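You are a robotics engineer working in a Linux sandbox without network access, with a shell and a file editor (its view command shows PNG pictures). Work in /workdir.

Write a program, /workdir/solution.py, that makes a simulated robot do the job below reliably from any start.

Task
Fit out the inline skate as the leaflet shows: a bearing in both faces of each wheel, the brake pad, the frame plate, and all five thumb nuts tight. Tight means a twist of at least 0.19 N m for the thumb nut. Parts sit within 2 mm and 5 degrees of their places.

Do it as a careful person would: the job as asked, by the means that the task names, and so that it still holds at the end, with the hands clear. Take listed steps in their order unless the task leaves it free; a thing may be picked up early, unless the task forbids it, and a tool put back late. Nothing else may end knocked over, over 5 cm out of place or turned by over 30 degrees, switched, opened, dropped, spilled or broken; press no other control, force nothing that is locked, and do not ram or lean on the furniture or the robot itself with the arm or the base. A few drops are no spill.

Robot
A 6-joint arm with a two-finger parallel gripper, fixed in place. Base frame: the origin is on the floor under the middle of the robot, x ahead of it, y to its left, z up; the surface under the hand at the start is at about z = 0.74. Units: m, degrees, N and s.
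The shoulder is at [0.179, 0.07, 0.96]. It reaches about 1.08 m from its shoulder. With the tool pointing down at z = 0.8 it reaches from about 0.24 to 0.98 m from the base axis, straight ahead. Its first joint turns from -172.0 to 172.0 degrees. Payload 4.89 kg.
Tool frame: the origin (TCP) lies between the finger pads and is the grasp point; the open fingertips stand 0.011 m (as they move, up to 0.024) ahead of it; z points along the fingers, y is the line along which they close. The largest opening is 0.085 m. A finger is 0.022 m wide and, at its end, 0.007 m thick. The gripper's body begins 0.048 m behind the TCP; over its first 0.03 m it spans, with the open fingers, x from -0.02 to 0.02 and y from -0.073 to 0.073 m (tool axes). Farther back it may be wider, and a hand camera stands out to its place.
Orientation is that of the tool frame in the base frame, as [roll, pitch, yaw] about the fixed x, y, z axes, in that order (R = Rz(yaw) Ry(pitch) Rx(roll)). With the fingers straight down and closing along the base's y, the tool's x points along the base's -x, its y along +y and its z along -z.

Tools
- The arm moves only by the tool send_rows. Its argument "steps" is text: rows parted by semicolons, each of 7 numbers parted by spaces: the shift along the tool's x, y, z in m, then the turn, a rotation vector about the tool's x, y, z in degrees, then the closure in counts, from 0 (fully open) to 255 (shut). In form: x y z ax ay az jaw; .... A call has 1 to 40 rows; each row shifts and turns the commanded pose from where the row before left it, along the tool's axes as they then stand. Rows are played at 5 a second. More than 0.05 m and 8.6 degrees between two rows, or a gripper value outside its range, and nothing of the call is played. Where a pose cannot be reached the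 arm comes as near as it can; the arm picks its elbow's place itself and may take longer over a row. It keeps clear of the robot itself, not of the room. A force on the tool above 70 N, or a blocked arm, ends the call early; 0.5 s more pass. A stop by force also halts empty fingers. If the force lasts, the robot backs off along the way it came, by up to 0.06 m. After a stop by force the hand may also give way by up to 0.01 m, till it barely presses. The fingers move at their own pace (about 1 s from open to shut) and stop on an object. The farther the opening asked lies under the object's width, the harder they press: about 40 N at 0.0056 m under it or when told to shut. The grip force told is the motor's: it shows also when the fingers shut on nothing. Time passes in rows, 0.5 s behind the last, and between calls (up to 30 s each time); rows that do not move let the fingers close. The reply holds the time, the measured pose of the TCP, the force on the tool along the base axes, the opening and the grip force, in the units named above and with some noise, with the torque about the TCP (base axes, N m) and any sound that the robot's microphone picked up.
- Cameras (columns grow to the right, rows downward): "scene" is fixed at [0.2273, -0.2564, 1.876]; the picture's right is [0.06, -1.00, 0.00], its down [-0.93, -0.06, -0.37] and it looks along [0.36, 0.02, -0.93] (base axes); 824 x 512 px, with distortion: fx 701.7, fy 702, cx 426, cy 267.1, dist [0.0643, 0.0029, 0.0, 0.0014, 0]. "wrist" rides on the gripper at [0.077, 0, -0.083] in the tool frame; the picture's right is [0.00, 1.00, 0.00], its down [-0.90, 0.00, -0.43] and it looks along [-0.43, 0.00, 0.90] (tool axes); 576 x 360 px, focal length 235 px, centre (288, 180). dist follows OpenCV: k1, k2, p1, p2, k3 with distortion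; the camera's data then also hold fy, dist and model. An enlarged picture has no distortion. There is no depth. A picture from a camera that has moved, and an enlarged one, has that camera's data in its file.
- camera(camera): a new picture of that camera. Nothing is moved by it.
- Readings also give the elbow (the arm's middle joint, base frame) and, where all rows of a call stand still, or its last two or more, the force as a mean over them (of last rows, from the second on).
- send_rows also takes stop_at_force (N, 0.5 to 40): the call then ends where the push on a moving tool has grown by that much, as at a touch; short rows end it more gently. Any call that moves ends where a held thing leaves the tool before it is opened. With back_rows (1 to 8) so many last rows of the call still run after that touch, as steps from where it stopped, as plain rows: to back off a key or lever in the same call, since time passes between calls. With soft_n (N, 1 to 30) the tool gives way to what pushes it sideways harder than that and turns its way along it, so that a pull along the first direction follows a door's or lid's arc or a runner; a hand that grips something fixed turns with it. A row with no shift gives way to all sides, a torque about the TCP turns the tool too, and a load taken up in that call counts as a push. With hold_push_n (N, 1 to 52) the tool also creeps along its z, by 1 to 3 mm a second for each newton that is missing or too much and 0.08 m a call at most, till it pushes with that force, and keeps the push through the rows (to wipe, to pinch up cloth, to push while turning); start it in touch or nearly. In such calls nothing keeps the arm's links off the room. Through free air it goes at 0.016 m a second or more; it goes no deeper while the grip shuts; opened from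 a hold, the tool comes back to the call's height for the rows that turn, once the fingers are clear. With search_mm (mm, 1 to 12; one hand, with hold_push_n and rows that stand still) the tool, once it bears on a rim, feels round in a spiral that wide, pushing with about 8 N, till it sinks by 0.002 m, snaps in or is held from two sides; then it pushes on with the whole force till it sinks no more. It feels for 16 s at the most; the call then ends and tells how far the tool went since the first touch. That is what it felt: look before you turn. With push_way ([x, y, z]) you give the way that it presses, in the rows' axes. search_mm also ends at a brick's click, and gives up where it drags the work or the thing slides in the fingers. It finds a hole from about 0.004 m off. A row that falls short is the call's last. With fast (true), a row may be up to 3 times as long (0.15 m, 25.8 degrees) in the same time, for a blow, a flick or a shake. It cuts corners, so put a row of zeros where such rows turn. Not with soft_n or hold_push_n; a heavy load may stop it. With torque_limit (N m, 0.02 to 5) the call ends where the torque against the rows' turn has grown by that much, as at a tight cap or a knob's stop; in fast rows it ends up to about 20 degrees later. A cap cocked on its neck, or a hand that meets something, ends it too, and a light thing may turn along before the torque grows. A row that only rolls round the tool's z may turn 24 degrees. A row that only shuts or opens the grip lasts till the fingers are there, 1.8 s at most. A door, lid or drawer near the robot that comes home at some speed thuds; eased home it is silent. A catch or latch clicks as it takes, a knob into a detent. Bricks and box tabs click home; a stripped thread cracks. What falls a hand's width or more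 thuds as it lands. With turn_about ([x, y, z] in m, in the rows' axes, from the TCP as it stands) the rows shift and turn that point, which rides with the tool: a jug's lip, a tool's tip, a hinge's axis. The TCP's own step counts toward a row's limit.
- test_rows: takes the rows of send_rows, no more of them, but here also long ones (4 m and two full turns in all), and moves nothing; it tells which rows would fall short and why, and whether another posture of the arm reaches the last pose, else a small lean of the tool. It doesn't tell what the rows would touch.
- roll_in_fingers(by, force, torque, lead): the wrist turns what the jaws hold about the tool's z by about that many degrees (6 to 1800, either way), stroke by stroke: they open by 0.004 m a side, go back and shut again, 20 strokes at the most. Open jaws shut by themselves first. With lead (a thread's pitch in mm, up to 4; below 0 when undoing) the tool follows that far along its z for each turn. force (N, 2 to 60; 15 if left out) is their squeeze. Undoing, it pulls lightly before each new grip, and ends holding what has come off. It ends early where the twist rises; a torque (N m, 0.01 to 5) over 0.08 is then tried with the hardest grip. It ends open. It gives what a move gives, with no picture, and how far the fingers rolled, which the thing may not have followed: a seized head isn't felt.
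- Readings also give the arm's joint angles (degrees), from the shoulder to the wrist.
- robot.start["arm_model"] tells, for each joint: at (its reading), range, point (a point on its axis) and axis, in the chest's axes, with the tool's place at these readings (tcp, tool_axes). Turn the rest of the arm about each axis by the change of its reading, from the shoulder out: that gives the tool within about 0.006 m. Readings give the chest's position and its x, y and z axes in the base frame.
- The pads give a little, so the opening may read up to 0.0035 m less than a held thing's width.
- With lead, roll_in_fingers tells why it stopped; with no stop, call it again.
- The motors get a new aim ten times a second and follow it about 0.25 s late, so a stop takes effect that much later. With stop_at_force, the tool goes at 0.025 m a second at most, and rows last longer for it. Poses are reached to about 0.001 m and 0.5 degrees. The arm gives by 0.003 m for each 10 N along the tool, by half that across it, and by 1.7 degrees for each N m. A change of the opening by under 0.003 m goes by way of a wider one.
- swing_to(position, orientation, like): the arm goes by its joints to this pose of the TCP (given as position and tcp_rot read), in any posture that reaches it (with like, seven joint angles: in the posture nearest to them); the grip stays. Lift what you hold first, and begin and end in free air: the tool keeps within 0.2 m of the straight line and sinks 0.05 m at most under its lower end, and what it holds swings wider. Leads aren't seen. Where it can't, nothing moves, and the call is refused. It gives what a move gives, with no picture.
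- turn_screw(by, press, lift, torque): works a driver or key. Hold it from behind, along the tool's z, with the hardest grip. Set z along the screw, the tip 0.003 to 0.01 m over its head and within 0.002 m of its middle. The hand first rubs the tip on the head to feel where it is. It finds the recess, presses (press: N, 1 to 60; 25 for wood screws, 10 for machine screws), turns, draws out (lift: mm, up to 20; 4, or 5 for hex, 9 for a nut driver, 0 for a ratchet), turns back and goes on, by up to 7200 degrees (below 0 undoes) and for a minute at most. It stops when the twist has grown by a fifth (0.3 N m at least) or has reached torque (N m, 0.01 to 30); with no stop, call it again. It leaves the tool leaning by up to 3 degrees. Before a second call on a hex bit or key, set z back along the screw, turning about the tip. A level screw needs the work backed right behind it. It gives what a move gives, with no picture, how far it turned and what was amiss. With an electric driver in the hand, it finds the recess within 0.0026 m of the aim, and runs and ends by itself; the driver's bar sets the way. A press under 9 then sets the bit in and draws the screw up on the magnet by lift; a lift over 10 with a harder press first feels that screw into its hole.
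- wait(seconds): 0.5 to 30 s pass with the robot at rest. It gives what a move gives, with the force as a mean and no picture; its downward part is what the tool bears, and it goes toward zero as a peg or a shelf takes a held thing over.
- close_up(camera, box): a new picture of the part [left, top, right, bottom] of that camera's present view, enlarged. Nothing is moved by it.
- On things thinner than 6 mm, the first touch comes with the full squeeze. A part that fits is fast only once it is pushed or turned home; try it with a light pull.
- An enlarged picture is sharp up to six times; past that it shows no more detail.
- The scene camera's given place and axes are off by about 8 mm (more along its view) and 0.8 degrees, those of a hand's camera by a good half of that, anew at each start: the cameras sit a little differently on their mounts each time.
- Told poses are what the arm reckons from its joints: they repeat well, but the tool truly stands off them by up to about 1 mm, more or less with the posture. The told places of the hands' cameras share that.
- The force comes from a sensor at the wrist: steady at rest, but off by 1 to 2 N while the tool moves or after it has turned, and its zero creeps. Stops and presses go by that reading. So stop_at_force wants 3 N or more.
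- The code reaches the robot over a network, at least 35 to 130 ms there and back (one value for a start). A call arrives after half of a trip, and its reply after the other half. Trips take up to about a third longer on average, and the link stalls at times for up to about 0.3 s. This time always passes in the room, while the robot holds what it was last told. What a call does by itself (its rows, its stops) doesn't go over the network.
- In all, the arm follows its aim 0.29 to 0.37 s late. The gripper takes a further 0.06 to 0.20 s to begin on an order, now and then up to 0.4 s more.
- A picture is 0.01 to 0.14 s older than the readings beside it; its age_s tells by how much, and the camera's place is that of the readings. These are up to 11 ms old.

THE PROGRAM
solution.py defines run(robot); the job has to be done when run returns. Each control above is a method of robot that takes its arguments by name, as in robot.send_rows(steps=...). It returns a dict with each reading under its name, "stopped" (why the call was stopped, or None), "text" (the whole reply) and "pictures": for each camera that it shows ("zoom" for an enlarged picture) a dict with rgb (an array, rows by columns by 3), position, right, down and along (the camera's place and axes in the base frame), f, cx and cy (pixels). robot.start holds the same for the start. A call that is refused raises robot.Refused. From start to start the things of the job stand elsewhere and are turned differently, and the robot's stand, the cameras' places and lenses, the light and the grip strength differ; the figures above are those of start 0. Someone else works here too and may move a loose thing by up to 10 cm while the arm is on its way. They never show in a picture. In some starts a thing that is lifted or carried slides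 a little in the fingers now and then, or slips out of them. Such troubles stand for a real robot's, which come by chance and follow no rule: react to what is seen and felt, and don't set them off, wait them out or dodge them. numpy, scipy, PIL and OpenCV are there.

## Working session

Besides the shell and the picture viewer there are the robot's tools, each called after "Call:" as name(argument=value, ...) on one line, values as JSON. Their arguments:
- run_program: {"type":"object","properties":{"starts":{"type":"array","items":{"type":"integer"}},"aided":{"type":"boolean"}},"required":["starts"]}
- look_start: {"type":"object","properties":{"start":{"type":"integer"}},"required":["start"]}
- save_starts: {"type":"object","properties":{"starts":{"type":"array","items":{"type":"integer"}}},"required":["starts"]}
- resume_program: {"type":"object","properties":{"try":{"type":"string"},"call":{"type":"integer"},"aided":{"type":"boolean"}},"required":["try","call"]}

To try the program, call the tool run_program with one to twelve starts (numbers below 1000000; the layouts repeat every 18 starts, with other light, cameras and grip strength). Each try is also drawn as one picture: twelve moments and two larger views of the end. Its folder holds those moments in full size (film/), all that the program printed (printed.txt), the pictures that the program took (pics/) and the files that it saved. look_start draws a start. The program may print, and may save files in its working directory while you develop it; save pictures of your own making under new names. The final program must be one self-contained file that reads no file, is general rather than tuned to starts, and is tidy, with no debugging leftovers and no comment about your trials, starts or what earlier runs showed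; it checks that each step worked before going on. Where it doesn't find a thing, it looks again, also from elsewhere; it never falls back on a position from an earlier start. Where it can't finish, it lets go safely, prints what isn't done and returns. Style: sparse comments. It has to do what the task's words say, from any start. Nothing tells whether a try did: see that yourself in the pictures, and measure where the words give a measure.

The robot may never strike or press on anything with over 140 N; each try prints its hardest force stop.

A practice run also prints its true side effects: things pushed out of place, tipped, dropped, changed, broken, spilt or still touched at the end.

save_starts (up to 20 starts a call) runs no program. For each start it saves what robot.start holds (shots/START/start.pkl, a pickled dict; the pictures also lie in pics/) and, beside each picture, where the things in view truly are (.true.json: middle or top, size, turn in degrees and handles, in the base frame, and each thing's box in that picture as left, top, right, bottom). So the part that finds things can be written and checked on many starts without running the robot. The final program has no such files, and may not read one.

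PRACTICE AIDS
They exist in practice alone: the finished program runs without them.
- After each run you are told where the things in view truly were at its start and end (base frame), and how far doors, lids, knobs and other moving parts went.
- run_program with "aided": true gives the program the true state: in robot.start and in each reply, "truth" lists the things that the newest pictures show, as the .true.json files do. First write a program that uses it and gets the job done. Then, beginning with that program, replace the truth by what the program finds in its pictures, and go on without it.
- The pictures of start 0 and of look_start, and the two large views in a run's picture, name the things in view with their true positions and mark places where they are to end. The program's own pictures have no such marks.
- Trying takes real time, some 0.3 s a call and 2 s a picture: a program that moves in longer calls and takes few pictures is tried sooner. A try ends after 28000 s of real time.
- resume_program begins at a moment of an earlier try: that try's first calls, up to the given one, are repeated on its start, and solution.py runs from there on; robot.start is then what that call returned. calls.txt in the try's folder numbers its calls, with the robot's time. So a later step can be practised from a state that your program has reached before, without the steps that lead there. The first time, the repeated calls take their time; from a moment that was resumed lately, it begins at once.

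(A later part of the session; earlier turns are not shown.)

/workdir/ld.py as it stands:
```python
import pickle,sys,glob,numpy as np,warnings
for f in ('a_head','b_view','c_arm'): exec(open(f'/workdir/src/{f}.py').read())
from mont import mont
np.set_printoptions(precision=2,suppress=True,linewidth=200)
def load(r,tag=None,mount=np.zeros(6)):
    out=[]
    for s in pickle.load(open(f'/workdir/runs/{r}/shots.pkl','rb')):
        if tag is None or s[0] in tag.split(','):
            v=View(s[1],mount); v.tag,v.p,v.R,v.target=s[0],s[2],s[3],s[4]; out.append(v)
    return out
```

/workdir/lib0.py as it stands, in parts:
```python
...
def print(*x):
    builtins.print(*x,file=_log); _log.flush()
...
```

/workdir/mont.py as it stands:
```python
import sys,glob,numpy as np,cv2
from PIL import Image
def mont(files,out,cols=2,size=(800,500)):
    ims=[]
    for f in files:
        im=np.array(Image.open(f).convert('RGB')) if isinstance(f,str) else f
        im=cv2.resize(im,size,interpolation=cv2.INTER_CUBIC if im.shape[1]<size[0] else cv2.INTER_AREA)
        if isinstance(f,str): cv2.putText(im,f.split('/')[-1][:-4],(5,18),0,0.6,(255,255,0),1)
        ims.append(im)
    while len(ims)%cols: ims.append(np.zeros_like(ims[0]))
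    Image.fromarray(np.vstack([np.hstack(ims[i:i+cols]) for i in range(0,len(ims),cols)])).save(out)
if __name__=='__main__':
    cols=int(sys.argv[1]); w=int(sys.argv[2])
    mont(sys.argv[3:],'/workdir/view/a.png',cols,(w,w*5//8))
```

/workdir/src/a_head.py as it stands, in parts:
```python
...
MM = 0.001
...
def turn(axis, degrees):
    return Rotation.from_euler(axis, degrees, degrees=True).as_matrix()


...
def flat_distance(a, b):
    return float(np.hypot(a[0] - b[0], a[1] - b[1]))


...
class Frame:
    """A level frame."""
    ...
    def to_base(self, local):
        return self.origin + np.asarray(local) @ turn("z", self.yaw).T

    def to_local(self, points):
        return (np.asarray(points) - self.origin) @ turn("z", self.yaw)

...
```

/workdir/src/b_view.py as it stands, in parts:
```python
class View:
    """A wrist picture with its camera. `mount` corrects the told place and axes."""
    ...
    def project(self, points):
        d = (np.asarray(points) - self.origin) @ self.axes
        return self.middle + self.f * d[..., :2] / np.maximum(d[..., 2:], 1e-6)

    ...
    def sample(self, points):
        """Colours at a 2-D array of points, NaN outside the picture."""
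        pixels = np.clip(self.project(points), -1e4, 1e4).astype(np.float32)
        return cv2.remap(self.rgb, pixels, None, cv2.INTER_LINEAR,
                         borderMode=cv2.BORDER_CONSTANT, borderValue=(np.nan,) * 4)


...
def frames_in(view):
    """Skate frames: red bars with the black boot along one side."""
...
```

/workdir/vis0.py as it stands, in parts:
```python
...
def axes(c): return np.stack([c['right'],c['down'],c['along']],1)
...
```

View /workdir/view/a.png

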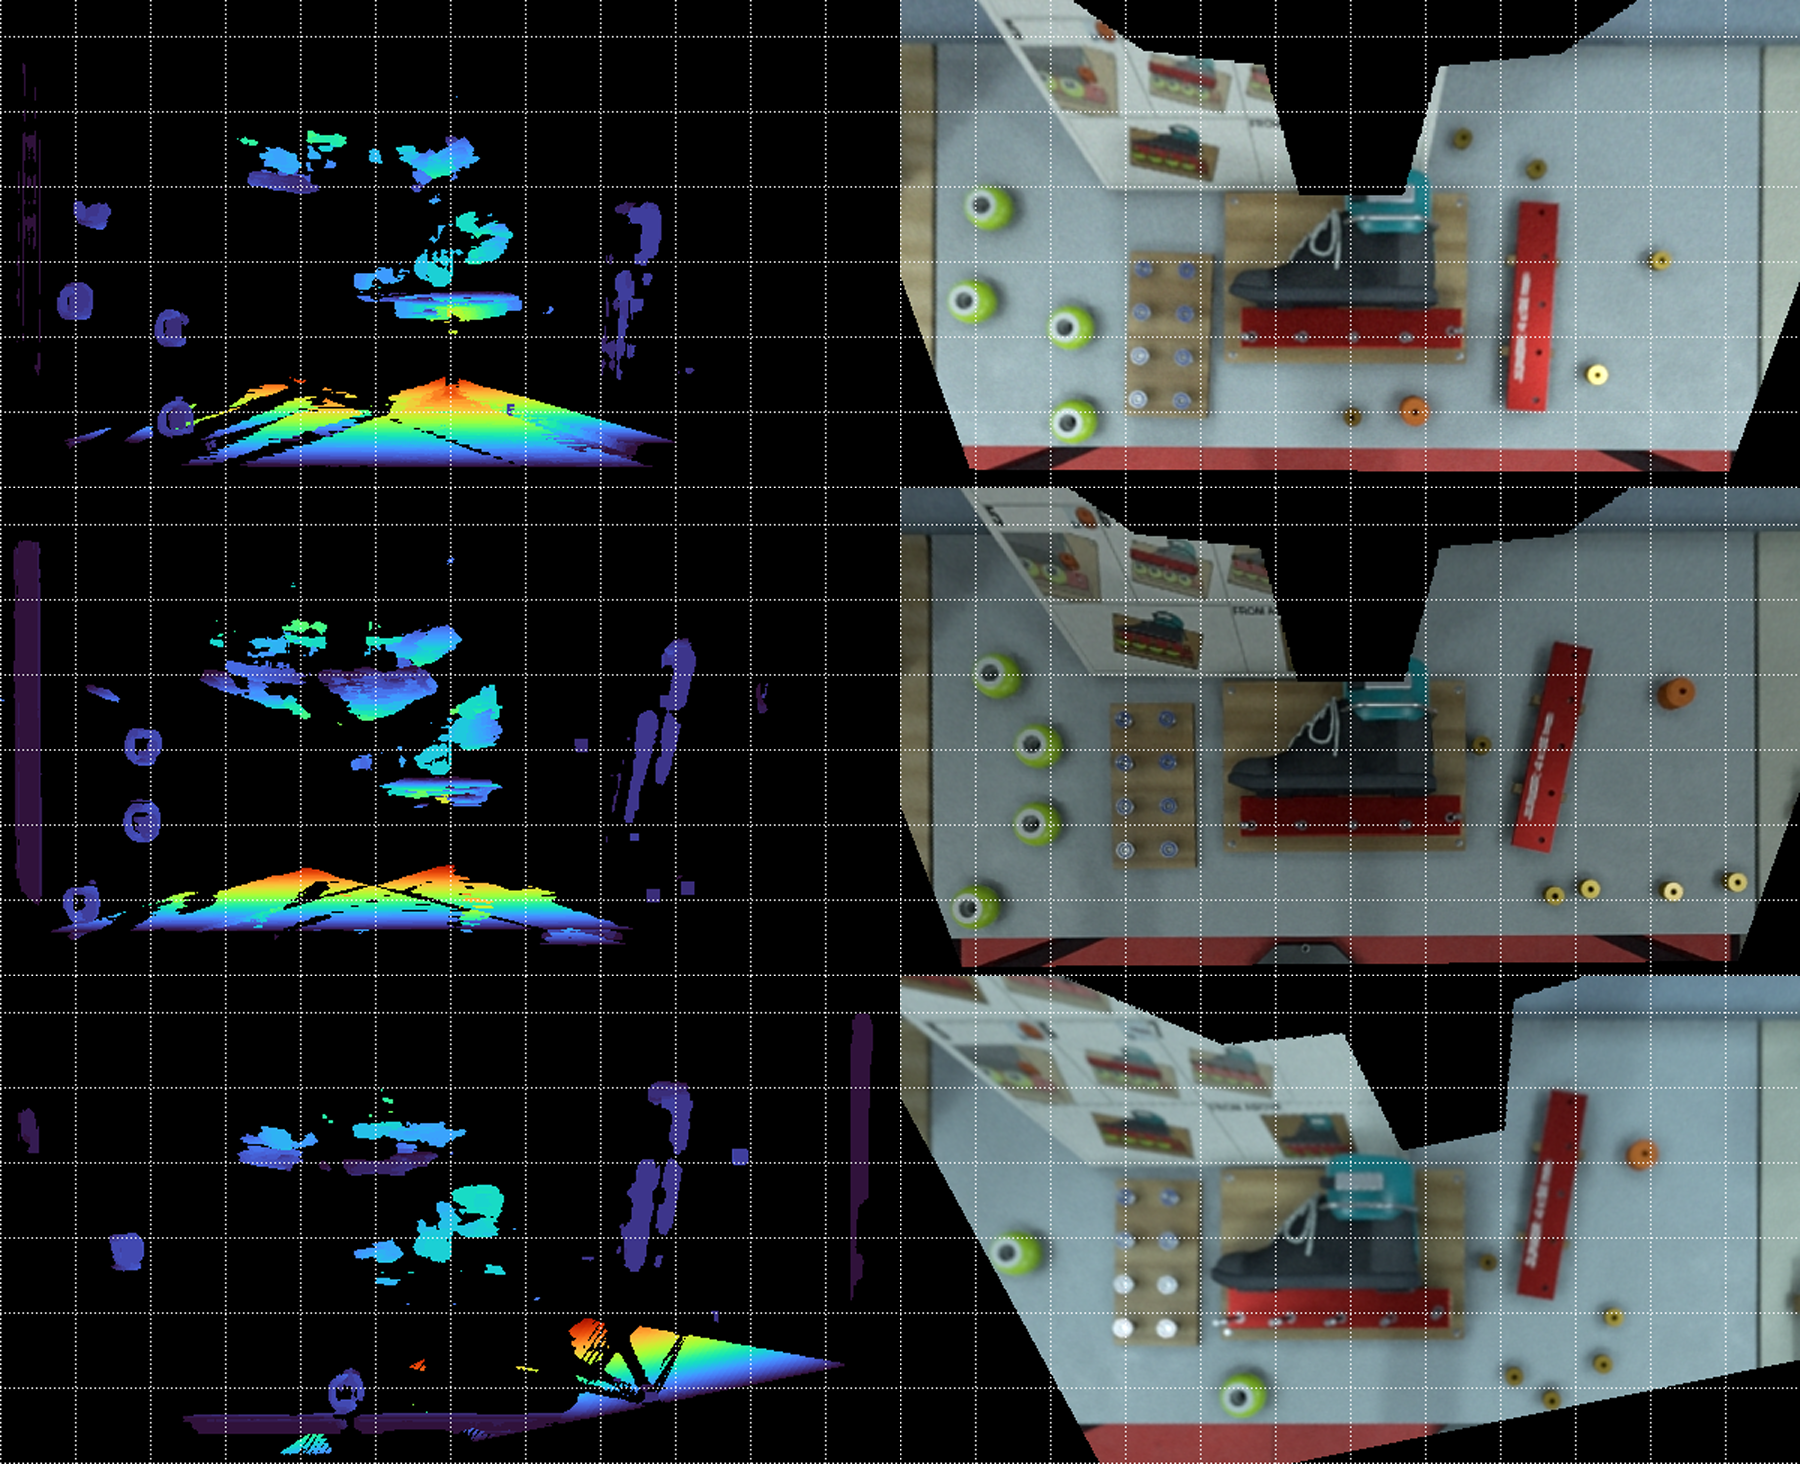

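```bash
cd /workdir; cat > t10.py <<'E'
from ld import *
warnings.simplefilter('ignore')
ims=[]
for s in range(18):
    st=pickle.load(open(f'shots/{s}/start.pkl','rb'))
    V=[View(c,np.zeros(6)) for c in pickle.load(open(glob.glob(f'runs/01[45]_start{s}/survey.pkl')[0],'rb'))]
    Fs=[f for v in V for f in frames_in(v)]
    F=Frame(np.median([f.origin for f in Fs],0),np.median([f.yaw for f in Fs]))
    print(s,len(Fs),F, max(flat_distance(f.origin,F.origin) for f in Fs))
    U,H=np.meshgrid(np.arange(-.45,.25,.002),np.arange(.34,-.02,-.002))
    G=F.to_base(np.stack([U,.197+.5*H,H],-1))
    v=min(V,key=lambda v:abs(F.to_local(v.origin)[0]-.1))
    im=np.clip(np.nan_to_num(v.sample(G))*1.2,0,255).astype(np.uint8); im[20::50,::3]=255; im[::3,25::50]=255
    ims.append(im)
mont(ims,'view/a.png',4,(490,252))
E
python3 t10.py
```

```text
0 3 Frame(origin=array([ 0.6 , -0.31,  0.74]), yaw=np.float64(-90.0)) 0.007424310224049851
1 2 Frame(origin=array([ 0.6 , -0.21,  0.74]), yaw=np.float64(-90.0)) 0.0021530123511255992
2 3 Frame(origin=array([ 0.6 , -0.11,  0.74]), yaw=np.float64(-90.0)) 0.0007835529642292403
3 2 Frame(origin=array([ 0.55, -0.16,  0.74]), yaw=np.float64(-90.0)) 0.0008086538034720719
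4 3 Frame(origin=array([ 0.7 , -0.11,  0.74]), yaw=np.float64(-90.0)) 0.004395269022417325
5 3 Frame(origin=array([ 0.65, -0.26,  0.74]), yaw=np.float64(-90.0)) 0.0027277640702825503
6 1 Frame(origin=array([ 0.46, -0.26,  0.74]), yaw=np.float64(-135.0)) 0.0
7 2 Frame(origin=array([ 0.6 , -0.26,  0.74]), yaw=np.float64(-90.0)) 0.0032253806953676575
8 2 Frame(origin=array([ 0.6 , -0.16,  0.74]), yaw=np.float64(-90.0)) 0.0035062957322271803
9 3 Frame(origin=array([ 0.65, -0.1 ,  0.74]), yaw=np.float64(-90.0)) 0.001780473618548655
10 3 Frame(origin=array([ 0.7 , -0.11,  0.74]), yaw=np.float64(-90.90937042236328)) 0.00670773689018074
11 3 Frame(origin=array([ 0.6 , -0.32,  0.74]), yaw=np.float64(-135.0)) 0.006109801863207316
12 2 Frame(origin=array([ 0.65, -0.31,  0.74]), yaw=np.float64(-90.0)) 0.001083506679285723
13 2 Frame(origin=array([ 0.6 , -0.16,  0.74]), yaw=np.float64(-90.0)) 0.0004957544911045451
14 3 Frame(origin=array([ 0.65, -0.15,  0.74]), yaw=np.float64(-90.0)) 0.005738805047789598
15 3 Frame(origin=array([ 0.6 , -0.3 ,  0.74]), yaw=np.float64(-90.97103881835938)) 0.014441271589780421
16 2 Frame(origin=array([ 0.7 , -0.21,  0.74]), yaw=np.float64(-90.84400177001953)) 0.0014666249902494444
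17 3 Frame(origin=array([ 0.6 , -0.25,  0.74]), yaw=np.float64(-134.99998474121094)) 0.001507964054263227
```

View /workdir/view/a.png

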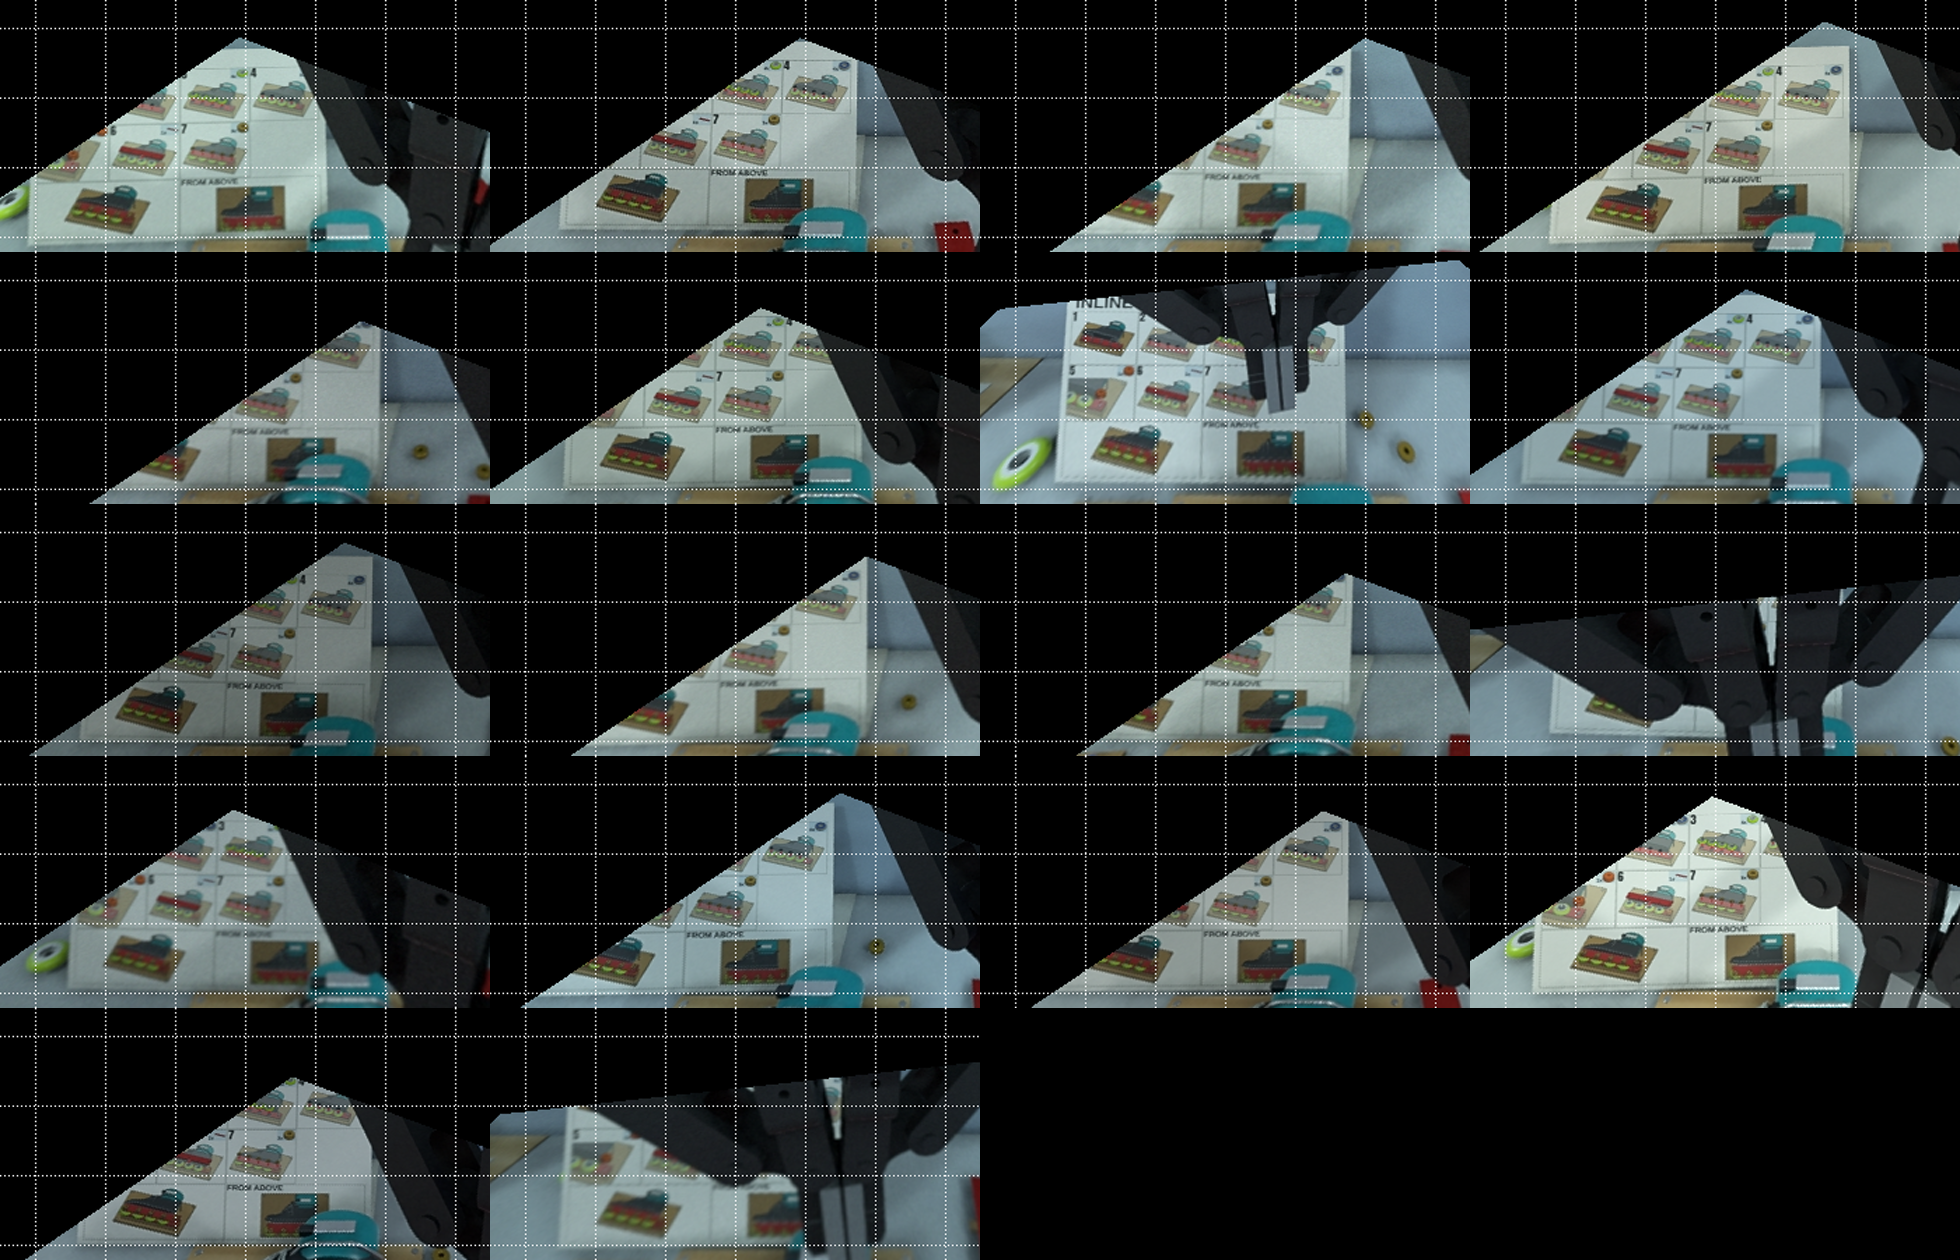

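```bash
cd /workdir; cat > t11.py <<'E'
from ld import *
ims=[]
SP=np.array([(80,y,-95,20) for y in(-40,0,40)]+[(0,0,-125,42),(0,0,-180,42),(0,0,-242,50),(0,55,-60,19),(0,-55,-60,19)])*MM
for s in (1,6,17,12,9,11):
    st=pickle.load(open(f'shots/{s}/start.pkl','rb')); c=st['pictures']['scene']; v=View(c,np.zeros(6))
    p=np.array(st['position']);R=turn('xyz',st['tcp_rot'])
    u=v.project(p+R@[.03,0,-.1]); k=3.5
    M=np.array([[k,0,320-k*u[0]],[0,k,280-k*u[1]]])
    im=cv2.warpAffine(np.clip(v.rgb*2,0,255).astype(np.uint8),M,(640,560),flags=cv2.INTER_CUBIC)
    for q in SP:
        P=p+R@q[:3]; w=M@np.r_[v.project(P),1]; r=k*v.f*q[3]/((P-v.origin)@v.axes[:,2])
        cv2.circle(im,tuple(w.astype(int)),int(r),(255,255,0),1)
    w=M@np.r_[v.project(p),1]; cv2.circle(im,tuple(w.astype(int)),3,(255,0,0),-1)
    ims.append(im)
mont(ims,'view/a.png',3,(640,560))
E
python3 t11.py
```

```text
(no output)
```

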